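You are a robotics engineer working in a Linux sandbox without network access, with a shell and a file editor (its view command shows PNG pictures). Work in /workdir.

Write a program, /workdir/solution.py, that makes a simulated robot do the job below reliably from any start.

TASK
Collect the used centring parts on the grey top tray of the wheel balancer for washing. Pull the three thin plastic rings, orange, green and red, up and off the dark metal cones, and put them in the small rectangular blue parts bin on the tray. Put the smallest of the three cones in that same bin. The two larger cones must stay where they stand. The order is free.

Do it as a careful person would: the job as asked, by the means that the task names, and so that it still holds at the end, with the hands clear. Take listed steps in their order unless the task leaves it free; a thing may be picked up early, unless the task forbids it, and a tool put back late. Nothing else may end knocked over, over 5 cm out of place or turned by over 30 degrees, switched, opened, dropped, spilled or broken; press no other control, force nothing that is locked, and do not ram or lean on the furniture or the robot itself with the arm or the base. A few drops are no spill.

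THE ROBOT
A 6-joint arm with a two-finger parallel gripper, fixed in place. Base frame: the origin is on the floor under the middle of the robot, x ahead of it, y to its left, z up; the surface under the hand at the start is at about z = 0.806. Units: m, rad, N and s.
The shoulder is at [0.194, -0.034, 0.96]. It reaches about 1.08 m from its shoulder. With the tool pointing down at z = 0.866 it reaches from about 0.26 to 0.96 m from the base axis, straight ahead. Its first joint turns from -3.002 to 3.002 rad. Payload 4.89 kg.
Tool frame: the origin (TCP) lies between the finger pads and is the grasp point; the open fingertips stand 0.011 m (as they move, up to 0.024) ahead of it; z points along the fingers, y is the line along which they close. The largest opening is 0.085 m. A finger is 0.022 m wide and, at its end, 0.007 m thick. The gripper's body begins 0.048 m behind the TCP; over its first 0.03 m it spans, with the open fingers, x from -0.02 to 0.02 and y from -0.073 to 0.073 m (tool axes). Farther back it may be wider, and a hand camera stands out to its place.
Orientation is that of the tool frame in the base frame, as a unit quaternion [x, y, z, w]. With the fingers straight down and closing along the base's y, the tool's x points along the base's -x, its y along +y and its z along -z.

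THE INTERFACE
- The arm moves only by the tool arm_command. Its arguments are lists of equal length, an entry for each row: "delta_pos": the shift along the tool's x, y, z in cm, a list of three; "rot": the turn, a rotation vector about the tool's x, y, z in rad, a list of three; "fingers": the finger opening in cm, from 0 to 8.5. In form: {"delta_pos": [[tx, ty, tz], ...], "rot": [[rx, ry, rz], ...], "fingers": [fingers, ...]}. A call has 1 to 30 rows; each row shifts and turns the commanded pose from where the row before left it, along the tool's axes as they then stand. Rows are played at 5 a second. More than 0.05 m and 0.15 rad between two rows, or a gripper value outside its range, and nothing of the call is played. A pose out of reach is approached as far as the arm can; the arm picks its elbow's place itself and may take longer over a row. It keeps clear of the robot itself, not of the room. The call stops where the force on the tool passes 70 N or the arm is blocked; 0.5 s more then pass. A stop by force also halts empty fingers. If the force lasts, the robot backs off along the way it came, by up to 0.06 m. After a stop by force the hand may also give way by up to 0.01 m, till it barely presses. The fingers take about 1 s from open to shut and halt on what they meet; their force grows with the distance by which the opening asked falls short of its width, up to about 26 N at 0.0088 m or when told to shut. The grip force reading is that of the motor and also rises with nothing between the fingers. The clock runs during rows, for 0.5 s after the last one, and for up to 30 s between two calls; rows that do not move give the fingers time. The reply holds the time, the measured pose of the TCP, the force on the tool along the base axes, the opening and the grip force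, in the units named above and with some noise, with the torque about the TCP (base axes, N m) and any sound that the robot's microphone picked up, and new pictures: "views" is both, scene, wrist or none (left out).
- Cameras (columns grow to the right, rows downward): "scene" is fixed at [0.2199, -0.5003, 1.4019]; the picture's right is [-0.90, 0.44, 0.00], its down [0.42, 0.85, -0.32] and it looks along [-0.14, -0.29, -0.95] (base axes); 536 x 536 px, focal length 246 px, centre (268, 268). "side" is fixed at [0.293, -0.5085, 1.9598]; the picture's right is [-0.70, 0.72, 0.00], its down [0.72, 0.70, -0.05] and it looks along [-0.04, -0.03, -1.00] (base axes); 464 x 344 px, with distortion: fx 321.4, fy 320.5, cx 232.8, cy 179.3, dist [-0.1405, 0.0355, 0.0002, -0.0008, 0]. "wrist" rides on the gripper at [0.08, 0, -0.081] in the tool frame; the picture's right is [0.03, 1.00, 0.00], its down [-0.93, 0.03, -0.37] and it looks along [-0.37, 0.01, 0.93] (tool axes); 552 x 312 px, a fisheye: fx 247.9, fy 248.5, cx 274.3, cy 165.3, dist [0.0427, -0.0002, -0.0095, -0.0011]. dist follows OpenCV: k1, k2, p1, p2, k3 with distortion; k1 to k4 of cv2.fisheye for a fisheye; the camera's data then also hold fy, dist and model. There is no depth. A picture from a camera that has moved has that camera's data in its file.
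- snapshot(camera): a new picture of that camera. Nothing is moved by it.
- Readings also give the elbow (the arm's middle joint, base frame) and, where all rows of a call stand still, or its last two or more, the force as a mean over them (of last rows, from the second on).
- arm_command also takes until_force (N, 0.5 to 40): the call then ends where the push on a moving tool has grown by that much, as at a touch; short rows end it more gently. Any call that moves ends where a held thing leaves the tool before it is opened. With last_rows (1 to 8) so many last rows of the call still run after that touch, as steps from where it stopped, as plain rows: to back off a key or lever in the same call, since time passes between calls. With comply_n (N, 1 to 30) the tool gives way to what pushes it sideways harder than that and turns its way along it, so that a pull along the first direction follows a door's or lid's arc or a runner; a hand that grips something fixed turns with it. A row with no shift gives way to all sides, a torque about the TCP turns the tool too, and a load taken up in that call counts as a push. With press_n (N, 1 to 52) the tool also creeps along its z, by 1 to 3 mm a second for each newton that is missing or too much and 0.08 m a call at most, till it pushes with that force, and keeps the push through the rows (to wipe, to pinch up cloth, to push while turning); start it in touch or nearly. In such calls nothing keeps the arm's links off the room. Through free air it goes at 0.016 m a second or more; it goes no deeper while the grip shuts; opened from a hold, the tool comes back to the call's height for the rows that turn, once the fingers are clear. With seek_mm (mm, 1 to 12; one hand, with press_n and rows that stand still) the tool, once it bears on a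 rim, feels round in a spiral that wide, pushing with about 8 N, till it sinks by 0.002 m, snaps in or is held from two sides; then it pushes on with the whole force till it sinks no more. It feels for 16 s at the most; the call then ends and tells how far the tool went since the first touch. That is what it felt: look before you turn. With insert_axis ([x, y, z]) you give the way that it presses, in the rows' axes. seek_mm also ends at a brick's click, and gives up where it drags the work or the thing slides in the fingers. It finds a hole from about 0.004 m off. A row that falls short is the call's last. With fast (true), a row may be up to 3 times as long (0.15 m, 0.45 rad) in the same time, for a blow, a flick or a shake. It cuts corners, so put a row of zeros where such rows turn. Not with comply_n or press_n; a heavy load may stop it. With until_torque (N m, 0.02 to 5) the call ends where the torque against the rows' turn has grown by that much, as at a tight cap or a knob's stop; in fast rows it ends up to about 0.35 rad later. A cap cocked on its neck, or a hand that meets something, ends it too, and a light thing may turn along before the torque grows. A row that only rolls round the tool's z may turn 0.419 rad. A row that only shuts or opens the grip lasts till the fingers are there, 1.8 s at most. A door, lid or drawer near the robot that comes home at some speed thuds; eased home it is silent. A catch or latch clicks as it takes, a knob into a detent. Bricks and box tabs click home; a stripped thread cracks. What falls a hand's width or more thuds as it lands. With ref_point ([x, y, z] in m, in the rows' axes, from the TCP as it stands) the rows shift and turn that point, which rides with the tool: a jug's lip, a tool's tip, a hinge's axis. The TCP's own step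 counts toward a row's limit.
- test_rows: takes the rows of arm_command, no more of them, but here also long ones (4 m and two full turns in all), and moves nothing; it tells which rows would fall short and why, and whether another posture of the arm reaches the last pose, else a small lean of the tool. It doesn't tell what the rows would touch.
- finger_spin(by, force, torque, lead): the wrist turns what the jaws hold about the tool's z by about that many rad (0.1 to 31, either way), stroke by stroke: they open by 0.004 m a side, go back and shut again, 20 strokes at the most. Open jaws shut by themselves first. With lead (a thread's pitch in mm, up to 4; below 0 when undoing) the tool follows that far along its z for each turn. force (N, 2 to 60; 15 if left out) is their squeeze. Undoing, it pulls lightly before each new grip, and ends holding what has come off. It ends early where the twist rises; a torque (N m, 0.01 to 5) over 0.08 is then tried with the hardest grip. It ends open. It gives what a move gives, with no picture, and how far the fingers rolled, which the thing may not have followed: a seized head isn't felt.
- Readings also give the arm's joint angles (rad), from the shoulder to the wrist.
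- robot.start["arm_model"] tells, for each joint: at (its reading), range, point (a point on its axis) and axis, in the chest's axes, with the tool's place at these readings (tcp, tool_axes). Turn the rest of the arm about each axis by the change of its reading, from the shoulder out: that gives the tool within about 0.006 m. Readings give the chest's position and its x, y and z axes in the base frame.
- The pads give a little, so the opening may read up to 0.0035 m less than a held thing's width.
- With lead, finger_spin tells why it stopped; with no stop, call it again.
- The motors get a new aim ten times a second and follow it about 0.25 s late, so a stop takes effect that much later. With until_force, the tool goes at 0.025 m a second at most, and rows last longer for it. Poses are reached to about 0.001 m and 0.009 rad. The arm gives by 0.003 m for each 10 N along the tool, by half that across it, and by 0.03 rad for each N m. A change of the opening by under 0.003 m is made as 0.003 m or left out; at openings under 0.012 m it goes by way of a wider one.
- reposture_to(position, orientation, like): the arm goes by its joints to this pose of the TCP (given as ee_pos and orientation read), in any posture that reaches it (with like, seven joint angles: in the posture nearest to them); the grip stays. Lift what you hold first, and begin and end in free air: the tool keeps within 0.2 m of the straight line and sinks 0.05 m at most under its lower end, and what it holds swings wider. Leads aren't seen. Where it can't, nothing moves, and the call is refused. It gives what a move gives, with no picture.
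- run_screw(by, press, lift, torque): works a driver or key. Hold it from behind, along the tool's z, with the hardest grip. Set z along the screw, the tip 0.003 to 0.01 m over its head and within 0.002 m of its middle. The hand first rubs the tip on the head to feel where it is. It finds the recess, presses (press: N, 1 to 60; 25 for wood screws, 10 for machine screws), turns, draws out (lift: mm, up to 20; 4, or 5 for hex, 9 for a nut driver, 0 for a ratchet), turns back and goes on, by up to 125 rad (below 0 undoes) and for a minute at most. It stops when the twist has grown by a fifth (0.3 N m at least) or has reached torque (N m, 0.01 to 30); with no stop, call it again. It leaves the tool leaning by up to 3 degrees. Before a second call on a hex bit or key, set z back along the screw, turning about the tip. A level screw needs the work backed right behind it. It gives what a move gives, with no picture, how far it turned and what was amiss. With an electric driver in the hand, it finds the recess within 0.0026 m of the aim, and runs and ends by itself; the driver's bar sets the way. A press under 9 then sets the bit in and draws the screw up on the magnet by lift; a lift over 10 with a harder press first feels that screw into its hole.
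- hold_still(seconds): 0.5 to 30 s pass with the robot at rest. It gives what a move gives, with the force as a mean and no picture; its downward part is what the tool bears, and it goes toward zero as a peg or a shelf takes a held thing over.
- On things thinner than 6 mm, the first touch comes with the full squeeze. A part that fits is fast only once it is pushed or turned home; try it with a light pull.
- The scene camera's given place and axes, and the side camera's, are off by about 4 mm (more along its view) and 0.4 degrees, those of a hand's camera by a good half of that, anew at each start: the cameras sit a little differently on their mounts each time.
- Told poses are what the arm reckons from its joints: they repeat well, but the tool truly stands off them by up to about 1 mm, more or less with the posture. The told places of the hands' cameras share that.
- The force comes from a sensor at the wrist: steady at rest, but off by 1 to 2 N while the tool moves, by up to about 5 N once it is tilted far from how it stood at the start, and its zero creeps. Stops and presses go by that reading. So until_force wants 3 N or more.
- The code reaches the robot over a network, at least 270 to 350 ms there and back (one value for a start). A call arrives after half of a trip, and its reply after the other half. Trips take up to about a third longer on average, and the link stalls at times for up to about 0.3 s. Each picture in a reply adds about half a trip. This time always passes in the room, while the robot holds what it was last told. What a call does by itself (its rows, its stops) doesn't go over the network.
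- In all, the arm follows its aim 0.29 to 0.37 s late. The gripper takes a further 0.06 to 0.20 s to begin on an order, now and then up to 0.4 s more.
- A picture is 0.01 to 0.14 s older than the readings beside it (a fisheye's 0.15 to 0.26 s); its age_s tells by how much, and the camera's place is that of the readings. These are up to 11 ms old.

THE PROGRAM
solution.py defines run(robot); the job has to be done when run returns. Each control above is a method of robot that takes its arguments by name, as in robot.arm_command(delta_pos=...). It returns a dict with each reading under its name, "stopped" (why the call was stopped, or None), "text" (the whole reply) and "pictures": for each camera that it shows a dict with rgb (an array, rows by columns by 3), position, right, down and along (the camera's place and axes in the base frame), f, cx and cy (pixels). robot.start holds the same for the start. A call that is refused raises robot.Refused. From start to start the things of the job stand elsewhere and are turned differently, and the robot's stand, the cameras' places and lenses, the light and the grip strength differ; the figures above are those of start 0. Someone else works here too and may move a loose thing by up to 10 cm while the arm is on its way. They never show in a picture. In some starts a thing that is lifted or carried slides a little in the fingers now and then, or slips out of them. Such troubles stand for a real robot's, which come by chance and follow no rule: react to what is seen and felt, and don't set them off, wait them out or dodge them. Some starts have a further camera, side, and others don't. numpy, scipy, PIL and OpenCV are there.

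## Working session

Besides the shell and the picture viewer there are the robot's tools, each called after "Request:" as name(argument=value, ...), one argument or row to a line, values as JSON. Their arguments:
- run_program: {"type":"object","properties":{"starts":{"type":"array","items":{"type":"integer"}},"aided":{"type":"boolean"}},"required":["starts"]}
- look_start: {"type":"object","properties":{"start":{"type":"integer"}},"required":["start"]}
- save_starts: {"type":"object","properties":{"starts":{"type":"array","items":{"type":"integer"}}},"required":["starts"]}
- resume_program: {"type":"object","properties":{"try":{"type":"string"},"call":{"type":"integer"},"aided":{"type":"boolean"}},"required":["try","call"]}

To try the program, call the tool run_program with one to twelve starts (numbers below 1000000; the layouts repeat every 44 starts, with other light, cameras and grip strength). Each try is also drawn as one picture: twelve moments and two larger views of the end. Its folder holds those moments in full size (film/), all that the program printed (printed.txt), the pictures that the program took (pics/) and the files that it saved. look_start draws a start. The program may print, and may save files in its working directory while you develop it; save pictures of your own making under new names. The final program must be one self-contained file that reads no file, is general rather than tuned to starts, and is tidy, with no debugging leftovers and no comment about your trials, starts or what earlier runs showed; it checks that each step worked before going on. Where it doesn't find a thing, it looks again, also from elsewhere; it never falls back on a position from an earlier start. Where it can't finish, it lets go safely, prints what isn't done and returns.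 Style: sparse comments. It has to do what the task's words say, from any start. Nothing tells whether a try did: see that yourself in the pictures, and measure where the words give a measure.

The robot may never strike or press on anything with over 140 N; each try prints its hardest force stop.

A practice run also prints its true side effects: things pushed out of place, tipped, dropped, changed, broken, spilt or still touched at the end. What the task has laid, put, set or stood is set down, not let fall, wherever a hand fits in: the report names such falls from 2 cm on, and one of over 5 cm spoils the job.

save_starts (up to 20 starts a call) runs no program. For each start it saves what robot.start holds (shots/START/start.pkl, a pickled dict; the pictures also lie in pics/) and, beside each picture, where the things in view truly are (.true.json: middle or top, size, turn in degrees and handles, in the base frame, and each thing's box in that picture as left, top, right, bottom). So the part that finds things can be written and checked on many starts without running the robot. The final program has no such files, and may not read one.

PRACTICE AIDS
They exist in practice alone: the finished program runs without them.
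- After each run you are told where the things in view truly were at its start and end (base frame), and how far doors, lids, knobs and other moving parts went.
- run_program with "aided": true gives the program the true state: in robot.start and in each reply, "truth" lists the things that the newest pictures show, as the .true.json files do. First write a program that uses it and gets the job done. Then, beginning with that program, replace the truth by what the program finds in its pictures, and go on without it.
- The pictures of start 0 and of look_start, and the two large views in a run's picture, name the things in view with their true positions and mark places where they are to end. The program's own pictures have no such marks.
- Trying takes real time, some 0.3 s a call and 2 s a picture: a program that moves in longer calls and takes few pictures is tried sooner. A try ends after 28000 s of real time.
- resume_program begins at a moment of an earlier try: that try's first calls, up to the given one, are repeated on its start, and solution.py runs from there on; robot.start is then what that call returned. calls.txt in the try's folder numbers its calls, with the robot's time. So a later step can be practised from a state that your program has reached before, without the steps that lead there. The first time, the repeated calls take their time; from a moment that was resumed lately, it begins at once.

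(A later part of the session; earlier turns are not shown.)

View /workdir/runs/011_start13/film.png

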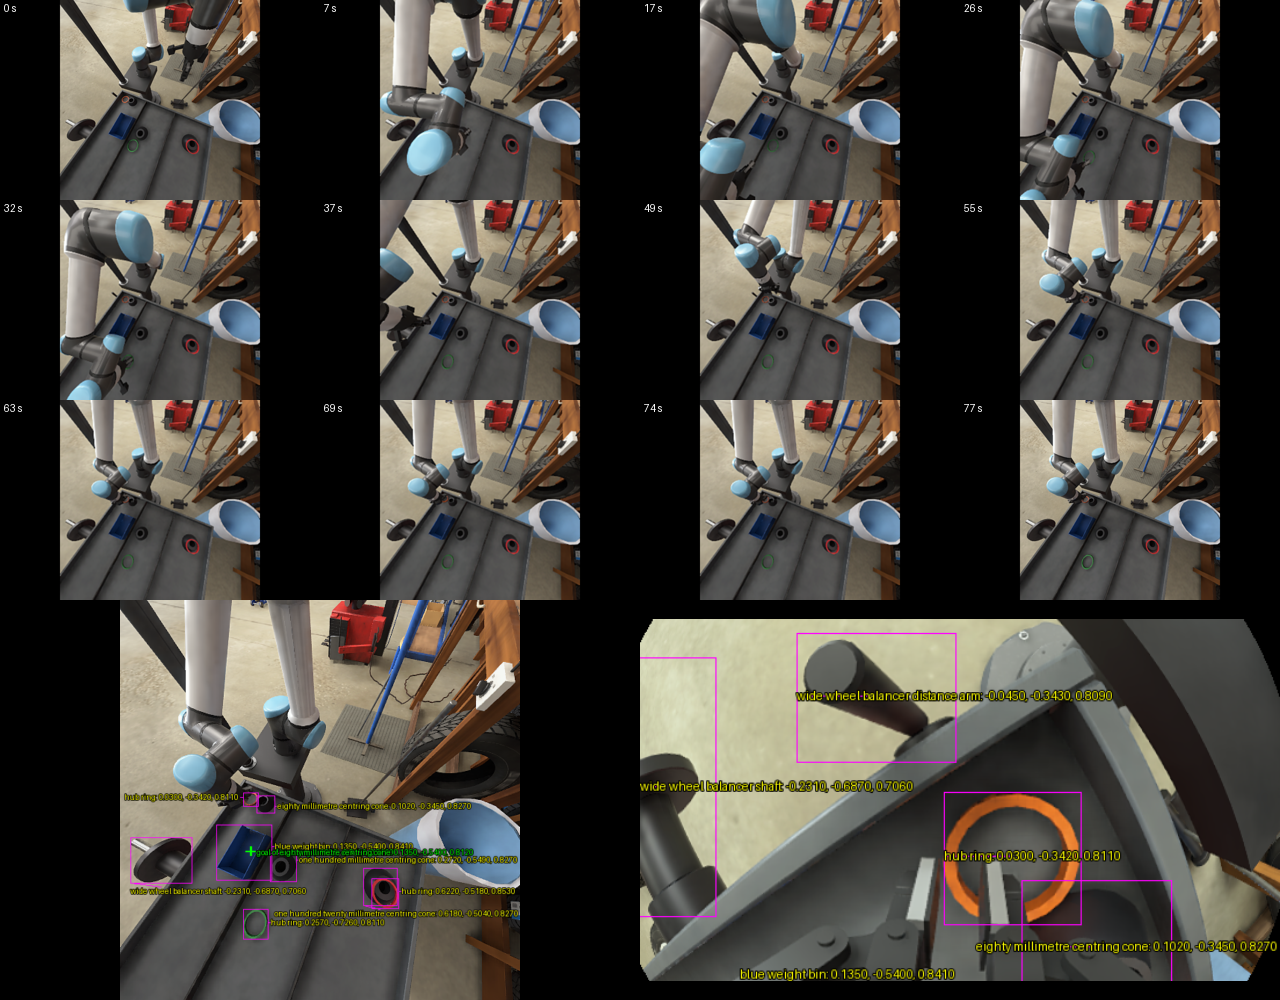

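```bash
cd /workdir && wc -l src/*.py dev/wrap.py && cat src/00_head.py src/10_things.py
```

```text
  100 src/00_head.py
  183 src/10_things.py
  499 src/20_vision.py
  146 src/30_arm.py
  205 src/40_plan.py
  423 src/50_job.py
   90 dev/wrap.py
 1646 total
"""Puts the three hub rings and the smallest centring cone into the blue bin on the balancer's tray."""
from dataclasses import dataclass, replace
from functools import cached_property, lru_cache
from itertools import product

import cv2
import numpy as np
from scipy.optimize import least_squares, minimize
from scipy.spatial.transform import Rotation as Rot

UP = np.array([0.0, 0.0, 1.0])


# ---------------------------------------------------------------- geometry

def unit(v):
    v = np.asarray(v, float)
    return v / (np.linalg.norm(v, axis=-1, keepdims=True) + 1e-12)


def wrap(a):
    return (a + np.pi) % (2 * np.pi) - np.pi


def heading(a):
    return np.stack([np.cos(a), np.sin(a), np.zeros_like(a)], -1)


def turn(axis, angle):
    return Rot.from_rotvec(np.asarray(axis, float) * angle).as_matrix()


def angle_between(a, b):
    return np.arccos(np.clip(np.sum(unit(a) * unit(b), -1), -1, 1))


def frame(z, x=None):
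    """Axes with the given z, and x as near as possible to the given one."""
    z = unit(z)
    x = np.eye(3)[np.argmin(abs(z))] if x is None else np.asarray(x, float)
    x = unit(x - z * (x @ z))
    return np.column_stack([x, np.cross(z, x), z])


def circle(centre, axis, radius, n):
    return centre + radius * heading(np.arange(n) * 2 * np.pi / n) @ frame(axis).T


def lattice(*values):
    return np.stack(np.meshgrid(*values, indexing="ij"), -1).reshape(-1, len(values))


def dot(a, b):
    return np.sum(a * b, -1)


def excess(value, limit):
    return np.maximum(value - limit, 0)


def mm(length):
    return int(round(1000 * length))


def flat_distance(a, b):
    return np.linalg.norm((np.asarray(a) - b)[..., :2], axis=-1)


def box_distance(pts, low, high):
    d = np.maximum(np.subtract(low, pts), np.subtract(pts, high))
    return np.linalg.norm(np.maximum(d, 0), axis=-1) + np.minimum(d.max(-1), 0)


def polygon_distance(a, b, corners):
    """Signed distance of the points (a, b) from a convex polygon that is listed anticlockwise."""
    best, inside = np.inf, True
    for (a0, b0), (a1, b1) in zip(corners, corners[1:] + corners[:1]):
        da, db = a1 - a0, b1 - b0
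        t = np.clip(((a - a0) * da + (b - b0) * db) / (da * da + db * db), 0, 1)
        best = np.minimum(best, (a - a0 - t * da) ** 2 + (b - b0 - t * db) ** 2)
        inside = inside & (da * (b - b0) - db * (a - a0) > 0)
    return np.sqrt(best) * np.where(inside, -1, 1)


def climb(score, start, steps, evaluations=250):
    """Local maximum of score near start, and its value."""
    start, steps = np.asarray(start, float), np.asarray(steps, float)
    n = len(start)
    options = dict(initial_simplex=np.vstack([np.zeros(n), np.eye(n)]),
                   xatol=0.02, fatol=np.inf, maxfev=evaluations)
    best = minimize(lambda u: -score(start + u * steps), np.zeros(n), method="Nelder-Mead", options=options)
    return start + best.x * steps, -best.fun


def sample(image, px):
    """Values of an image at fractional pixels, zero outside it."""
    flat = px.reshape(-1, 2).astype(np.float32)
    padded = np.vstack([flat, np.zeros((-len(flat) % 256, 2), np.float32)]).reshape(-1, 256, 2)
    values = cv2.remap(image, padded, None, cv2.INTER_LINEAR)
    return values.reshape((-1,) + image.shape[2:])[:len(flat)].reshape(px.shape[:-1] + image.shape[2:])


# ---------------------------------------------------------------- shapes

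RING_RADII = {"orange ring": 0.0275, "green ring": 0.034, "red ring": 0.0365}
RING_WALL = 0.0055
CONE_RADII = {"small cone": (0.04, 0.025), "middle cone": (0.05, 0.03), "large cone": (0.06, 0.035)}
CONE_HEIGHT, CONE_BORE = 0.045, 0.02
USUAL_SCALE = 0.96
ROUGH_TRAY_HEIGHT = 0.81


@dataclass
class Placed:
    centre: np.ndarray
    yaw: float

    @cached_property
    def axes(self):
        return turn(UP, self.yaw)

    def world(self, pts):
        return np.asarray(pts, float) @ self.axes.T + self.centre

    def local(self, pts):
        return (pts - self.centre) @ self.axes


@dataclass
class Tray(Placed):
    """Its centre lies on the tray's floor; the lanes run along y, with the console at -y."""
    HALF = np.array([0.376, 0.398])
    WALL, RIM = 0.012, 0.04
    DIVIDERS, DIVIDER_HALF, DIVIDER_TOP = (-0.1444, 0.1064), 0.004, 0.035
    LANES = lattice([-0.32, -0.26, -0.2, -0.08, -0.02, 0.04, 0.17, 0.24, 0.31], np.linspace(-0.32, 0.33, 12), [0])
    SCREEN = lattice([-0.14, -0.09, 0.15, 0.2], [-0.43], [0.2, 0.25, 0.37, 0.4])
    CONTROLS = [((0.042, -0.39, 0.06), (0.152, -0.367, 0.1)), ((-0.1, -0.39, 0.03), (-0.036, -0.352, 0.09))]
    FIXTURES = CONTROLS + [
        ((-0.15, -0.47, 0.0), (0.205, -0.389, 0.13)),      # console
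        ((-0.18, -0.52, 0.13), (0.24, -0.42, 0.47)),       # monitor
        ((-0.9, -0.9, -0.1), (-0.27, -0.46, 0.1)),         # hinge of the hood
        ((-0.9, -0.9, 0.1), (-0.39, -0.46, 0.9)),          # hood
        ((-0.44, 0.315, -0.05), (-0.39, 0.365, 0.095))]    # distance arm

    def holds(self, pts, margin=0.0):
        return np.all(abs(self.local(pts)[..., :2]) < self.HALF - margin, -1)

    def wall_distance(self, pts):
        p = self.local(pts)
        across = abs(np.max(abs(p[..., :2]) - self.HALF, -1) - self.WALL / 2) - self.WALL / 2
        lane = np.minimum(*[abs(p[..., 0] - x) for x in self.DIVIDERS]) - self.DIVIDER_HALF
        gaps = [np.stack([across, p[..., 2] - self.RIM], -1), np.stack([lane, p[..., 2] - self.DIVIDER_TOP], -1)]
        return np.minimum(*[box_distance(g, -1, 0) for g in gaps])

    def fixture_distance(self, pts):
        p = self.local(pts)
        low, high = p.reshape(-1, 3).min(0) - 0.1, p.reshape(-1, 3).max(0) + 0.1
        near = [box_distance(p, *b) for b in self.FIXTURES if np.all(b[0] < high) and np.all(b[1] > low)]
        return np.min(near + [np.full(p.shape[:-1], 0.1)], 0)


@dataclass
class Bin(Placed):
    """An open box; its centre lies on the tray, and its low end wall is at -y."""
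    scale: float = USUAL_SCALE
    HALF = np.array([0.0523, 0.0802])
    HEIGHT, LOW_END, WALL, FLOOR = 0.0765, 0.039, 0.0032, 0.003
    extent = 0.1

    def faces(self):
        top = self.HEIGHT
        sides = [[(s, -1, 0), (s, 1, 0), (s, 1, top), (s, -1, top)] for s in (-1, 1)]
        ends = [[(-1, s, 0), (1, s, 0), (1, s, z), (-1, s, z)] for s, z in ((1, top), (-1, self.LOW_END))]
        floor = [[(-1, -1, 0), (1, -1, 0), (1, 1, 0), (-1, 1, 0)]]
        return self.world(self.scale * np.append(self.HALF, 1) * (sides + ends + floor))

    def holds(self, point):
        p = self.local(point) / self.scale
        return bool(np.all(abs(p[:2]) < self.HALF - 0.006) and p[2] < self.HEIGHT)

    def distance(self, pts):
        p = self.local(pts) / self.scale
        out = abs(p[..., :2]) - self.HALF
        through = abs(out + self.WALL / 2) - self.WALL / 2
        end_top = np.where(p[..., 1] > 0, self.HEIGHT, self.LOW_END)
        side = np.stack([through[..., 0], out[..., 1], p[..., 2] - self.HEIGHT], -1)
        end = np.stack([out[..., 0], through[..., 1], p[..., 2] - end_top], -1)
        return self.scale * np.minimum(box_distance(side, -1, 0), box_distance(end, -1, 0))


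@dataclass
class Part:
    """A ring or a cone: a bored body of revolution whose axis points from its wide end to its narrow end."""
    centre: np.ndarray
    axis: np.ndarray
    wide: float
    narrow: float
    bore: float
    height: float

    @classmethod
    def ring(cls, name, centre, axis, radius):
        outer = radius + RING_WALL / 2
        return cls(centre, unit(axis), outer, outer, outer - RING_WALL, 0.01 * radius / RING_RADII[name])

    @classmethod
    def cone(cls, name, foot, scale=USUAL_SCALE):
        wide, narrow, bore, height = scale * np.array(CONE_RADII[name] + (CONE_BORE, CONE_HEIGHT))
        return cls(foot + UP * height / 2, UP, wide, narrow, bore, height)

    @property
    def is_ring(self):
        return self.wide == self.narrow

    @property
    def radius(self):
        return (self.narrow + self.bore) / 2

    @property
    def extent(self):
        return np.hypot(self.wide, self.height / 2)

    @property
    def tilt(self):
        return np.arccos(np.clip(abs(self.axis[2]) if self.is_ring else self.axis[2], -1, 1))

    def end(self, sign):
        return self.centre + sign * self.axis * self.height / 2

    @cached_property
    def rims(self):
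        return np.vstack([circle(self.end(-1), self.axis, self.wide, 40), circle(self.end(1), self.axis, self.narrow, 40)])

    def moved(self, p, R):
        return replace(self, centre=p + R @ self.centre, axis=R @ self.axis)

    def distance(self, pts, solid=False):
        d = pts - self.centre
        z = d @ self.axis
        rho = np.sqrt(np.maximum(np.sum(d * d, -1) - z * z, 0))
        h, bore = self.height / 2, -self.wide if solid else self.bore
        return polygon_distance(rho, z, [(bore, -h), (self.wide, -h), (self.narrow, h), (bore, h)])


FINGER_HALF_WIDTH = 0.011
MAX_OPENING = 0.085


def tip_lead(opening):
    """How far the fingertips stand ahead of the TCP."""
    return np.sqrt(0.0575 ** 2 - (opening / 2 - 0.0057) ** 2) - 0.033


@lru_cache(maxsize=None)
def hand_links(opening_mm):
    """Points along the edges of each link of the fingers, in the tool frame."""
    y, tip = opening_mm / 2000, tip_lead(opening_mm / 1000)
    shut = 1 - opening_mm / 85
    knuckle = np.array([0.0306, -0.0835]) + 0.0317 * heading(0.8 * shut - 0.12)[:2]
    outlines = [
        (FINGER_HALF_WIDTH, 0.003, [(y, tip - 0.038), (y, tip), (y + 0.0075, tip), (y + 0.0075, tip - 0.038)]),
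        (0.0065, 0.004, [(y + 0.0125, tip - 0.006), (y + 0.0125, tip - 0.038)]),
        (0.0135, 0.004, [(y + 0.003, tip - 0.039), (y + 0.0125, tip - 0.039), (y + 0.027, tip - 0.0445),
                         (y + 0.031, tip - 0.049), knuckle + (0.0055, 0.003), knuckle + (0.004, -0.006)]),
        (0.018, 0.005, [(y + 0.0135, tip - 0.05), (0.02, -0.08)])]
    links = []
    for (half, gap, corners), side in product(outlines, (-1, 1)):
        corners = np.array(corners)
        line = np.vstack([np.linspace(a, b, 2 + int(np.linalg.norm(b - a) / gap)) for a, b in zip(corners, corners[1:])])
        pts = [(x, side * a, b) for x in (-half, half) for a, b in line]
        links.append(np.array(pts + [(x, side * a, b) for x in (-half / 2, 0, half / 2) for a, b in corners]))
    return links


@lru_cache(maxsize=None)
def hand_shape(opening_mm):
    """Points on the whole hand, in the tool frame, and the room that each wants around it."""
    palm = lattice([-0.015, 0.015], np.linspace(-0.02, 0.02, 5), [-0.049])
    camera = lattice([0.062, 0.074, 0.087, 0.1], [-0.014, 0, 0.014], [-0.08, -0.112])
    body = [circle(np.array([0, 0, z]), UP, 0.04, 16) for z in (-0.098, -0.13, -0.16)]
    groups = hand_links(opening_mm) + [palm, camera] + body
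    room = [0] * 4 + [0.001] * 4 + [0.003] + [0.01] * 4
    return np.vstack(groups), np.repeat(room, [len(g) for g in groups])
```

```bash
cd /workdir && cat src/20_vision.py
```

```text
# ---------------------------------------------------------------- vision

class View:
    """One picture with its camera model."""

    def __init__(self, reply, camera):
        pic = reply["pictures"][camera]
        self.rgb = np.asarray(pic["rgb"], np.float32)
        self.grey = cv2.GaussianBlur(np.log(self.rgb.mean(2) + 15), (0, 0), 0.7)
        u, _, vt = np.linalg.svd(np.array([pic["right"], pic["down"], pic["along"]], float))
        self.told = (np.asarray(pic["position"], float), u @ vt)
        self.pos, self.axes = self.told
        self.f = np.array([pic["f"], pic.get("fy") or pic["f"]], float)
        self.c = np.array([pic["cx"], pic["cy"]], float) - 0.5
        self.fisheye = pic.get("model") == "fisheye"
        self.dist = np.zeros(5) if pic.get("dist") is None else np.asarray(pic["dist"], float)
        self.on_hand = camera == "wrist"
        free = np.ones(self.grey.shape, np.uint8)
        if self.on_hand:
            self._blank_hand(free, reply)
        self.plain = self.free = cv2.erode(free, np.ones((7, 7)), borderValue=0).astype(np.float32)

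    def _blank_hand(self, free, reply):
        _, patches = cv2.connectedComponents((self.grey < np.log(27)).astype(np.uint8))
        for corner in {patches[0, 0], patches[0, -1], patches[-1, 0], patches[-1, -1]} - {0}:
            free[patches == corner] = 0
        R = Rot.from_quat(reply["orientation"]).as_matrix()
        for link in hand_links(mm(reply["width"])):
            hull = cv2.convexHull(self.project(link @ R.T + reply["ee_pos"]).astype(np.int32))
            cv2.fillPoly(free, [hull], 0)
            cv2.polylines(free, [hull], True, 0, 9)

    def hide(self, part):
        """Leaves out the pixels that a part covers."""
        hull = cv2.convexHull(self.project(part.rims).astype(np.int32))
        for image in (self.free, self.plain, self.colour):
            cv2.fillPoly(image, [hull], 0)
            cv2.polylines(image, [hull], True, 0, 13)

    def correct(self, mount):
        """Applies a shift and a turn of the camera, given in its own axes."""
        pos, axes = self.told
        self.pos, self.axes = pos + mount[:3] @ axes, turn(mount[3:], 1) @ axes

    def _distort(self, xy):
        k1, k2, p1, p2, k3 = self.dist
        x, y = xy[..., 0], xy[..., 1]
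        s = np.minimum(x * x + y * y, 4.0)
        skew = np.stack([2 * p1 * x * y + p2 * (s + 2 * x * x), 2 * p2 * x * y + p1 * (s + 2 * y * y)], -1)
        return xy * (1 + s * (k1 + s * (k2 + s * k3)))[..., None] + skew

    def _bend(self, theta):
        k, s = self.dist, np.minimum(theta * theta, 2.0)
        return 1 + s * (k[0] + s * (k[1] + s * (k[2] + s * k[3])))

    def project(self, pts):
        c = (pts - self.pos) @ self.axes.T
        if not self.fisheye:
            return self._distort(c[..., :2] / np.maximum(c[..., 2:], 0.02)) * self.f + self.c
        r = np.hypot(c[..., 0], c[..., 1]) + 1e-12
        theta = np.arctan2(r, c[..., 2])
        return c[..., :2] * (theta * self._bend(theta) / r)[..., None] * self.f + self.c

    def bearings(self, px):
        """Unit rays through pixels, in the camera's axes."""
        xy = (px - self.c) / self.f
        if self.fisheye:
            theta = r = np.linalg.norm(xy, axis=-1, keepdims=True) + 1e-12
            for _ in range(8):
                theta = r / self._bend(theta)
            return np.hstack([xy * np.sin(theta) / r, np.cos(theta)])
        plain = xy
        for _ in range(12):
            plain = plain + xy - self._distort(plain)
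        return unit(np.hstack([plain, np.ones((len(xy), 1))]))

    def sees(self, pts):
        return sample(self.free, self.project(pts)) > 0.5

    def range_to(self, point):
        return np.linalg.norm(point - self.pos)

    def outline(self, corners, pieces=4):
        """Pixels along a closed polygon in space."""
        corners = np.asarray(corners)
        steps = np.arange(pieces)[:, None] / pieces
        pts = corners[..., None, :] + steps * (np.roll(corners, -1, -2) - corners)[..., None, :]
        return self.project(pts.reshape(corners.shape[:-2] + (-1, 3)))

    def read_colours(self, tray):
        """Hue and colourfulness of what lies on the tray, with the tray's own grey as white."""
        lanes = tray.world(Tray.LANES)
        greys = sample(self.rgb, self.project(lanes))[self.sees(lanes)] + 1
        cast = np.median(greys / greys.mean(1, keepdims=True), 0) if len(greys) > 8 else np.ones(3, np.float32)
        rgb = cv2.GaussianBlur(self.rgb, (0, 0), 0.5) / np.clip(cast, 0.85, 1.15)
        self.hue = (cv2.cvtColor(rgb, cv2.COLOR_RGB2HSV)[..., 0] + 60) % 360 - 60
        self.colour = (rgb.max(2) - rgb.min(2)) / (rgb.max(2) + 30)
        self.on_tray = np.zeros_like(self.free)
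        x, y = Tray.HALF + Tray.WALL
        rim = tray.world([(-x, -y, 0.03), (x, -y, 0.03), (x, y, 0.03), (-x, y, 0.03)])
        cv2.fillPoly(self.on_tray, [self.outline(rim, 40).astype(np.int32)], 1)
        for low, high in Tray.CONTROLS:
            hull = cv2.convexHull(self.project(tray.world(lattice(*zip(low, high)))).astype(np.int32))
            cv2.fillPoly(self.on_tray, [hull], 0)
        self.plain = self.free * (cv2.dilate(self.colour, np.ones((3, 3))) < 0.22)

    def tint(self, hues, on_tray=True):
        """Colourfulness of the pixels within a range of hues."""
        return self.colour * ((self.hue > hues[0]) & (self.hue <= hues[1])) * (self.on_tray if on_tray else 1)

    def edges(self, px, normals, reach=1.2):
        """Softly limited rise of the brightness along normals; zero where the picture cannot tell."""
        rise = sample(self.grey, px + reach * normals) - sample(self.grey, px - reach * normals)
        return np.tanh(rise / 0.2) * sample(self.plain, px)


def curve_normals(px):
    along = unit(np.gradient(px, axis=-2))
    return np.stack([along[..., 1], -along[..., 0]], -1)


def tray_likeness(tray, view):
    """How well the lit screen and the even grey lanes agree with a pose of the tray."""
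    screen, lanes = tray.world(Tray.SCREEN), tray.world(Tray.LANES)
    rgb = sample(view.rgb, view.project(screen))[view.sees(screen)]
    lit = np.where((rgb[:, 2] > 150) & (rgb[:, 2] > rgb[:, 0] + 10), 1, -1).sum() / (len(rgb) + 2)
    logs = np.log(sample(view.rgb, view.project(lanes))[view.sees(lanes)] + 10)
    if len(logs) < 10:
        return 0.0
    off = logs - np.median(logs, 0)
    shade = off.mean(1, keepdims=True)
    return 0.5 * lit + np.mean((abs(shade[:, 0]) < 0.25) & (abs(off - shade).max(1) < 0.04))


def find_tray(views):
    """The tray, by matching its walls and dividers on the pictures laid flat; None if nothing resembles it."""
    cell = 0.01
    xs, ys = np.arange(-0.9, 1.7, cell / 2), np.arange(-1.7, 1.7, cell / 2)
    level = np.dstack([*np.meshgrid(xs, ys), np.full((len(ys), len(xs)), ROUGH_TRAY_HEIGHT + 0.03)])
    field = 0
    for view in views:
        px = view.project(level)
        grey = sample(view.grey, px)
        gx, gy = cv2.Sobel(grey, cv2.CV_32F, 1, 0) / 8, cv2.Sobel(grey, cv2.CV_32F, 0, 1) / 8
        power = gx * gx + gy * gy
        lines = np.dstack([gx * gx - gy * gy, 2 * gx * gy, -power]) / (power + 0.025 ** 2)[..., None]
        lines[..., 2] += 0.3
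        field = field + cv2.GaussianBlur(lines * sample(view.free, px)[..., None], (0, 0), 1.5)[::2, ::2]

    u, v = np.meshgrid(np.arange(-60, 61) * cell, np.arange(-60, 61) * cell)
    half_x, half_y = Tray.HALF
    guesses = []
    for yaw in np.radians(np.arange(0, 360, 2.5)):
        x, y = np.cos(yaw) * u + np.sin(yaw) * v, np.cos(yaw) * v - np.sin(yaw) * u
        off_line = np.min([abs(x - k) for k in (-half_x, half_x) + Tray.DIVIDERS], 0)
        ridges = (np.exp(-(off_line / 0.012) ** 2) * (abs(y) < half_y)
                  - np.exp(-((abs(y) - half_y) / 0.012) ** 2) * (abs(x) < half_x))
        bare = (abs(x) < half_x) & (abs(y) < half_y - 0.025) & (off_line > 0.028)
        template = np.dstack([ridges * np.cos(2 * yaw), ridges * np.sin(2 * yaw), 0.15 * bare]).astype(np.float32)
        match = cv2.matchTemplate(field, template, cv2.TM_CCORR)
        for _ in range(3):
            j, i = np.unravel_index(match.argmax(), match.shape)
            guesses.append((match[j, i], Tray(np.array([xs[2 * i + 120], ys[2 * j + 120], ROUGH_TRAY_HEIGHT]), yaw)))
            match[max(j - 8, 0):j + 9, max(i - 8, 0):i + 9] = 0
    top = max(m for m, _ in guesses)
    ranked = [(m / top + np.mean([tray_likeness(t, v) for v in views]), t) for m, t in guesses if m > 0.55 * top]
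    score, tray = max(ranked, key=lambda r: r[0], default=(0, None))
    return fit_tray(tray, views) if score > 1.4 else None


def fit_tray(tray, views, wide=True):
    """Refines the tray's pose on the edges of its walls and dividers."""
    (x, y), d = Tray.HALF, Tray.DIVIDER_HALF
    lines = []
    for s in (-1, 1):
        for out, z, facing in ((Tray.WALL, Tray.RIM, 0), (0, Tray.RIM, 0), (0, 0, -s)):
            lines += [((s * (x + out), -y, z), (s * (x + out), y, z), (facing, 0, 0)),
                      ((-x, s * (y + out), z), (x, s * (y + out), z), (0, facing, 0))]
        for k, (z, facing) in product(Tray.DIVIDERS, ((Tray.DIVIDER_TOP, 0), (0, s))):
            lines.append(((k + s * d, -y, z), (k + s * d, y, z), (facing, 0, 0)))
    sets = []
    for view in views:
        eye = tray.local(view.pos)
        pts = np.array([np.linspace(a, b, 40) for a, b, facing in lines if (eye - a) @ facing >= 0])
        keep = view.sees(tray.world(pts)) & (angle_between(eye - pts, UP) < 1.1)
        if keep.any():
            sets.append((view, pts[keep], curve_normals(view.project(tray.world(pts)))[keep]))

    def shifted(q):
        return Tray(tray.world([q[0], q[1], 0]), tray.yaw + q[2])

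    def score(q):
        moved = shifted(q)
        return sum(abs(view.edges(view.project(moved.world(pts)), normals)).sum() for view, pts, normals in sets)

    best = np.zeros(3)
    if wide:
        shifts, turns = np.linspace(-0.024, 0.024, 17), np.linspace(-0.035, 0.035, 11)
        best = max(lattice(shifts, [0], turns), key=score)
        best = max(lattice(best[:1], 1.5 * np.linspace(-0.024, 0.024, 33), best[2:]), key=score)
    return shifted(climb(score, best, [0.002, 0.002, 0.004], 80)[0])


def tray_map(tray, z, cell):
    """A grid of points over the tray, rows by columns by 3."""
    xs, ys = [np.arange(-h, h, cell) for h in Tray.HALF]
    return tray.world(lattice(xs, ys, [z])).reshape(len(xs), len(ys), 3)


def peaks(values, grid, count, apart):
    values, found = values.copy(), []
    for _ in range(count):
        at = np.unravel_index(values.argmax(), values.shape)
        found.append((grid[at], values[at]))
        values[flat_distance(grid, grid[at]) < apart] = -np.inf
    return found


def colour_spots(views, tray, hues, size, least_area, count=1):
    """Middles of the largest patches of a colour on the tray."""
    cell = 0.003
    grid = tray_map(tray, 0.03, cell)
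    cover = np.max([sample(v.tint(hues), v.project(grid)) > 0.12 for v in views], 0).astype(np.float32)
    area = cv2.GaussianBlur(cover, (0, 0), size / cell, borderType=cv2.BORDER_CONSTANT) * 2 * np.pi * size ** 2
    return [p for p, a in peaks(area, grid, count, 2.5 * size) if a > least_area]


def warm_split(views, tray):
    """The hue halfway between those of the red and the orange ring, if both show."""
    warm, medians = (-25, 50), []
    for spot in colour_spots(views, tray, warm, 0.03, 1e-4, 2):
        hues = np.hstack([v.hue[ring_pixels(v, warm, spot, 0.055)[1] > 0] for v in views])
        medians += [np.median(hues)] if len(hues) else []
    return np.mean(medians) if len(medians) == 2 and np.ptp(medians) > 8 else None


def bare_places(views, tray, radius):
    """Points of the tray's floor with nothing dark or coloured within the radius."""
    cell = 0.005
    grid = tray_map(tray, 0, cell)
    bare = np.zeros(grid.shape[:2], bool)
    for view in views:
        px = view.project(grid)
        seen = (sample(view.plain, px) > 0.9) & (angle_between(view.pos - grid, UP) < 1.1)
        grey = sample(view.grey, px)
        if seen.any():
            bare |= seen & (grey > np.median(grey[seen]) - 0.3)
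    bare &= tray.wall_distance(grid + 0.01 * UP) > cell
    room = cv2.distanceTransform(np.pad(bare, 1).astype(np.uint8), cv2.DIST_L2, 5)[1:-1, 1:-1] * cell
    return grid[::3, ::3][room[::3, ::3] > radius]


def ring_pixels(view, hues, near, within, on_tray=True):
    """Rays to the pixels of a ring's colour around a point, in the camera's axes, and the mask they come from."""
    tint = view.tint(hues, on_tray)
    window = np.zeros_like(tint)
    cv2.fillPoly(window, [view.project(circle(near, near - view.pos, within, 24)).astype(np.int32)], 1)
    tint = tint * window
    strong = tint[tint > 0.11]
    if len(strong) < 8:
        return np.zeros((0, 3)), window * 0
    mask = tint > max(0.11, 0.6 * np.percentile(strong, 90))
    px = np.argwhere(mask)[:, ::-1].astype(float)
    return view.bearings(px[np.random.default_rng(0).permutation(len(px))[:400]]), mask.astype(np.float32)


def circle_misses(view, bearings, centre, axis, radius, n=32):
    """By what angle each ray passes a circle."""
    rays = bearings @ view.axes
    side = unit(np.cross(rays, view.axes[1]))
    pts = centre - view.pos + radius * (1 + (np.pi / n) ** 2 / 3) * \
        heading(np.linspace(0, 2 * np.pi, n + 1)) @ frame(axis, (0.8, 0.5, 0.33)).T
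    a, b = side @ pts.T, np.cross(rays, side) @ pts.T
    da, db, a, b = np.diff(a), np.diff(b), a[:, :-1], b[:, :-1]
    t = np.clip(-(a * da + b * db) / (da * da + db * db + 1e-15), 0, 1)
    gaps = (a + t * da) ** 2 + (b + t * db) ** 2
    at = (np.arange(len(rays)), gaps.argmin(1))
    return np.sqrt(gaps[at]) * np.sign(a[at] * db[at] - b[at] * da[at]) / view.range_to(centre)


def softened(misses, weight):
    """Residuals in which stray pixels count for little."""
    return np.sign(misses) * np.sqrt(np.log1p((misses / 0.005) ** 2) * weight / len(misses))


def tipped(axis, lean):
    return unit(frame(axis) @ turn([lean[0], lean[1], 0], 1) @ UP)


def ring_agreement(ring, view, hues, on_tray=True):
    """The share of the ring that shows its colour in a picture, and the share of that colour that it explains."""
    bearings, mask = ring_pixels(view, hues, ring.centre, ring.wide + 0.015, on_tray)
    pts = circle(ring.centre, ring.axis, ring.radius, 60)
    seen = view.sees(pts)
    if seen.sum() < 12 or not len(bearings):
        return 0.0, 0.0
    slack = 0.0065 / view.range_to(ring.centre) + 1 / view.f[0]
    misses = circle_misses(view, bearings, ring.centre, ring.axis, ring.radius)
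    return np.mean(sample(mask, view.project(pts))[seen] > 0.3), np.mean(abs(misses) < slack)


def fit_ring(name, guess, views, hues, any_way=False, on_tray=True, within=0.065, trust=(0.05, 0.03, 3, 0.003)):
    """The ring closest to the rays of its colour. trust: likely errors of the guess's place, height, axis, radius."""
    sets = [(v, ring_pixels(v, hues, guess.centre, within, on_tray)[0]) for v in views]
    sets = [(v, rays) for v, rays in sets if len(rays) >= 8]
    if not sets:
        return None
    spread = np.repeat(trust, (2, 1, 2, 1))

    def solve(axis, start, count):
        def residuals(q):
            pose = (guess.centre + q[:3], tipped(axis, q[3:5]), guess.radius + q[5])
            misses = np.hstack([circle_misses(v, rays[:count], *pose) * v.range_to(guess.centre) for v, rays in sets])
            return np.hstack([softened(misses, 100), q / spread])
        return least_squares(residuals, start, x_scale=[1, 1, 1, 30, 30, 1], max_nfev=15, xtol=1e-3, ftol=1e-4), axis

    axes = [guess.axis] + (list(unit(heading(np.arange(6) * np.pi / 3) + 0.6 * UP)) if any_way else [])
    best, axis = min((solve(a, np.zeros(6), 70) for a in axes), key=lambda s: s[0].cost)
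    q = solve(axis, best.x, 400)[0].x
    axis = tipped(axis, q[3:5])
    return Part.ring(name, guess.centre + q[:3], axis * np.sign(axis[2] + 1e-9), guess.radius + q[5])


def fit_mount(ring, views, hues, floor):
    """How the hand's camera is off its told place, from views of a ring that rests on the floor or on a cone."""
    sets = [(v, ring_pixels(v, hues, ring.centre, ring.wide + 0.02)[0]) for v in views]
    flat = ring.tilt < 0.08
    lowest = floor + ring.height / 2 * np.cos(ring.tilt) + (0 if flat else ring.bore * np.sin(ring.tilt))
    level = min((lowest, lowest + flat * CONE_HEIGHT * USUAL_SCALE), key=lambda z: abs(z - ring.centre[2]))
    level_error = 1.0 if abs(level - ring.centre[2]) > 0.012 else 0.001 if flat else 0.004

    def residuals(q):
        moved = replace(ring, centre=ring.centre + q[:3], axis=tipped(ring.axis, q[3:5]))
        misses = []
        for view, rays in sets:
            view.correct(q[6:])
            misses.append(circle_misses(view, rays, moved.centre, moved.axis, ring.radius + q[5]) * view.range_to(ring.centre))
        return np.hstack([softened(np.hstack(misses), 1000), (moved.centre[2] - level) / level_error,
                          q[6:] / [0.0025, 0.0025, 0.004, 0.004, 0.004, 0.004]])

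    scale = [1, 1, 1, 30, 30, 1, 1, 1, 1, 4, 4, 4]
    return least_squares(residuals, np.zeros(12), x_scale=scale, max_nfev=12, xtol=1e-3, ftol=1e-5).x[6:]


def cone_contours(cone, view):
    """Pixels and outward normals along the cone's outline, its bore and the edge of the end that faces the camera."""
    hull = cv2.convexHull(view.project(cone.rims).astype(np.float32))[:, 0]
    hull = np.vstack([hull, hull[:1]])
    run = np.hstack([0, np.cumsum(np.linalg.norm(np.diff(hull, axis=0), axis=1))])
    at = np.linspace(0, run[-1], 48, endpoint=False)
    sign = 1 if (view.pos - cone.centre) @ cone.axis > 0 else -1
    curves = [np.column_stack([np.interp(at, run, hull[:, k]) for k in (0, 1)])]
    curves += [view.project(circle(cone.end(sign), cone.axis, r, 48))
               for r in (cone.bore, cone.narrow if sign > 0 else cone.wide)]
    px = np.array(curves)
    normals = curve_normals(px)
    outward = np.sign(np.sum(normals * (px - px.mean(1, keepdims=True)), -1, keepdims=True))
    facing = np.clip(4 * sign * unit(view.pos - cone.end(sign)) @ cone.axis, 0, 1)
    return px, normals * outward, facing


def cone_score(cone, views, shifts=np.zeros((1, 3)), reach=1.2):
    """How well a dark body with a darker bore shows at the cone's place, for each shift of it."""
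    total = 0
    for view in views:
        px, normals, facing = cone_contours(cone, view)
        offsets = view.project(cone.centre + shifts) - view.project(cone.centre)
        rise = view.edges(px + offsets[:, None, None], normals, reach)
        total = total + 0.5 * rise[:, 0].mean(1) + facing * (0.35 * rise[:, 1] + 0.15 * abs(rise[:, 2])).mean(1)
    return total / len(views)


def fit_upright_cone(names, foot, views, scale=USUAL_SCALE, span=0.016):
    """Of the named cones, the one that best fits near a point of the floor: its score, name and shape."""
    shifts = lattice(*[np.arange(-span, span + 0.001, 0.002)] * 2, [0])
    fits = []
    for name in names:
        def build(q):
            return Part.cone(name, foot + [q[0], q[1], 0], q[2])

        shift = shifts[cone_score(Part.cone(name, foot, scale), views, shifts, 2.0).argmax()]
        q, score = climb(lambda q: cone_score(build(q), views)[0] - 6 * (q[2] - scale) ** 2,
                         [shift[0], shift[1], scale], [0.0015, 0.0015, 0.025], 70)
        fits.append((score, name, build(q)))
    return max(fits, key=lambda f: f[0])


def bore_contrast(cone, view):
    """How much darker the bore is than nearly all of the cone's top face."""
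    def shade(radius, percentile):
        px = view.project(circle(cone.end(1), UP, radius, 40))
        clear = sample(view.plain, px) > 0.5
        return np.percentile(sample(view.grey, px)[clear], percentile) if clear.sum() > 10 else np.nan

    return np.nan_to_num(shade(cone.radius, 15) - shade(0.6 * cone.bore, 70))


def dark_spots(views, tray, z, size, count, near=None, within=np.inf):
    """Places on the tray that are darker than their surroundings at the given height."""
    cell = 0.004
    grid = tray_map(tray, z, cell)
    total, seen_by = 0, 0
    for view in views:
        px = view.project(grid)
        weight = sample(view.plain * view.on_tray, px) * (angle_between(view.pos - grid, UP) < 1.25)
        grey = sample(view.grey, px) * weight
        blur = [[cv2.GaussianBlur(m, (0, 0), s / cell) for m in (grey, weight)] for s in (size, 0.05)]
        (inner, inner_weight), (outer, outer_weight) = blur
        seen = inner_weight > 0.35
        total = total + seen * (outer / (outer_weight + 1e-6) - inner / (inner_weight + 1e-6))
        seen_by = seen_by + seen
    dark = total / (seen_by + 0.3) * (tray.wall_distance(grid - (z - 0.02) * UP) > 0.012)
    if near is not None:
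        dark = dark * (flat_distance(grid, near) < within)
    return [p - z * UP for p, depth in peaks(dark, grid, count, 0.06) if depth > 0.17]


def find_cones(views, tray, near=None, within=np.inf, scale=USUAL_SCALE):
    """The upright cones that show in the views, by name."""
    fits = []
    for foot in dark_spots(views, tray, 0.043, 0.008, 4 if near is not None else 7, near, within):
        seeing = [v for v in views if v.sees(foot + 0.04 * UP)]
        if seeing:
            score, name, cone = fit_upright_cone(CONE_RADII, foot, seeing, scale)
            contrast = max(bore_contrast(cone, v) for v in seeing)
            if score > 0.25 and (contrast > 0.2 or not seeing[0].on_hand):
                fits.append((score + 0.5 * contrast, name, cone))
    found = {}
    for _, name, cone in sorted(fits, key=lambda f: -f[0]):
        if all(flat_distance(cone.centre, c.centre) > 0.8 * (cone.wide + c.wide) for c in found.values()):
            found.setdefault(name, cone)
    return found


class BinSight:
    """Compares poses of the bin with the blue of one picture."""

    def __init__(self, view, hues, near):
        self.view = view
        px = view.project(circle(near + 0.035 * UP, near - view.pos, 0.16, 24))
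        self.low = np.maximum(px.min(0), 0).astype(int)
        high = np.maximum(px.max(0), self.low + 1).astype(int)
        crop = np.s_[self.low[1]:high[1], self.low[0]:high[0]]
        blue = np.clip((view.tint(hues, on_tray=False) - 0.15) / 0.2, 0, 1)
        enclosed = cv2.morphologyEx((blue > 0.3).astype(np.uint8), cv2.MORPH_CLOSE, np.ones((3, 3)))
        cv2.fillPoly(enclosed, cv2.findContours(enclosed, cv2.RETR_EXTERNAL, cv2.CHAIN_APPROX_SIMPLE)[0], 1)
        against = view.free * ((view.colour < 0.2) | (blue > 0)) * (1 - cv2.erode(enclosed, np.ones((3, 3))))
        self.evidence = (blue - (1 - blue) * against)[crop].astype(np.float32)

    def draw(self, tub):
        mask = np.zeros((2 * self.evidence.shape[0], 2 * self.evidence.shape[1]), np.uint8)
        for px in self.view.outline(tub.faces()):
            cv2.fillPoly(mask, [np.round((px - self.low + 0.25) * 16).astype(np.int32)], 255, shift=3)
        return cv2.resize(mask, self.evidence.shape[::-1], interpolation=cv2.INTER_AREA).astype(np.float32) / 255

    def match(self, tub):
        return float(self.draw(tub).ravel() @ self.evidence.ravel())


def fit_bin(guess, views, hues, any_way=False, sized=False):
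    """The bin whose outline covers the blue of the views best, and how well, up to 1."""
    sights = [BinSight(v, hues, guess.centre) for v in views]
    sights = [(s, np.maximum(s.evidence, 0).sum()) for s in sights if s.evidence.size]
    sights = [(s, blue) for s, blue in sights if blue > 40]
    if not sights:
        return guess, 0.0

    def build(q):
        return Bin(guess.centre + [q[0], q[1], 0], q[2], guess.scale if sized else np.clip(q[3], 0.85, 1.1))

    def score(q):
        tub = build(q)
        return np.mean([s.match(tub) / blue for s, blue in sights])

    starts = [(0, 0, guess.yaw, guess.scale)]
    if any_way:
        turns = sorted([(0, 0, yaw, guess.scale) for yaw in np.arange(12) * np.pi / 12], key=score)[-2:]
        starts = [np.add(q, (0, 0, flip, 0)) for q in turns for flip in (0, np.pi)]
    count = 3 if sized else 4
    rough = max((climb(score, q[:count], [0.008, 0.008, 0.12, 0.03][:count], 60) for q in starts), key=lambda r: r[1])
    q, best = climb(score, rough[0], [0.002, 0.002, 0.03, 0.01][:count], 100)
    return build(q), best


def find_in_bin(name, tub, view, hues, radii):
    """The named part, if a picture from above shows it in the bin."""
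    inside = tub.world(tub.scale * lattice(np.linspace(-0.046, 0.046, 47), np.linspace(-0.074, 0.074, 75), [0.012]))
    if name in RING_RADII:
        hits = inside[sample(view.tint(hues[name], on_tray=False), view.project(inside)) > 0.11]
        if len(hits) < 25:
            return None
        guess = Part.ring(name, hits.mean(0), UP, radii[name])
        ring = fit_ring(name, guess, [view], hues[name], on_tray=False, trust=(0.03, 0.003, 0.1, 0.0003))
        return ring if ring is not None and tub.holds(ring.centre) else None
    inside = inside + 0.022 * UP
    hits = inside[sample(view.plain, view.project(inside)) > 0.5]
    return Part.cone(name, hits.mean(0) - 0.02 * UP, tub.scale) if len(hits) > 0.07 * len(inside) else None
```

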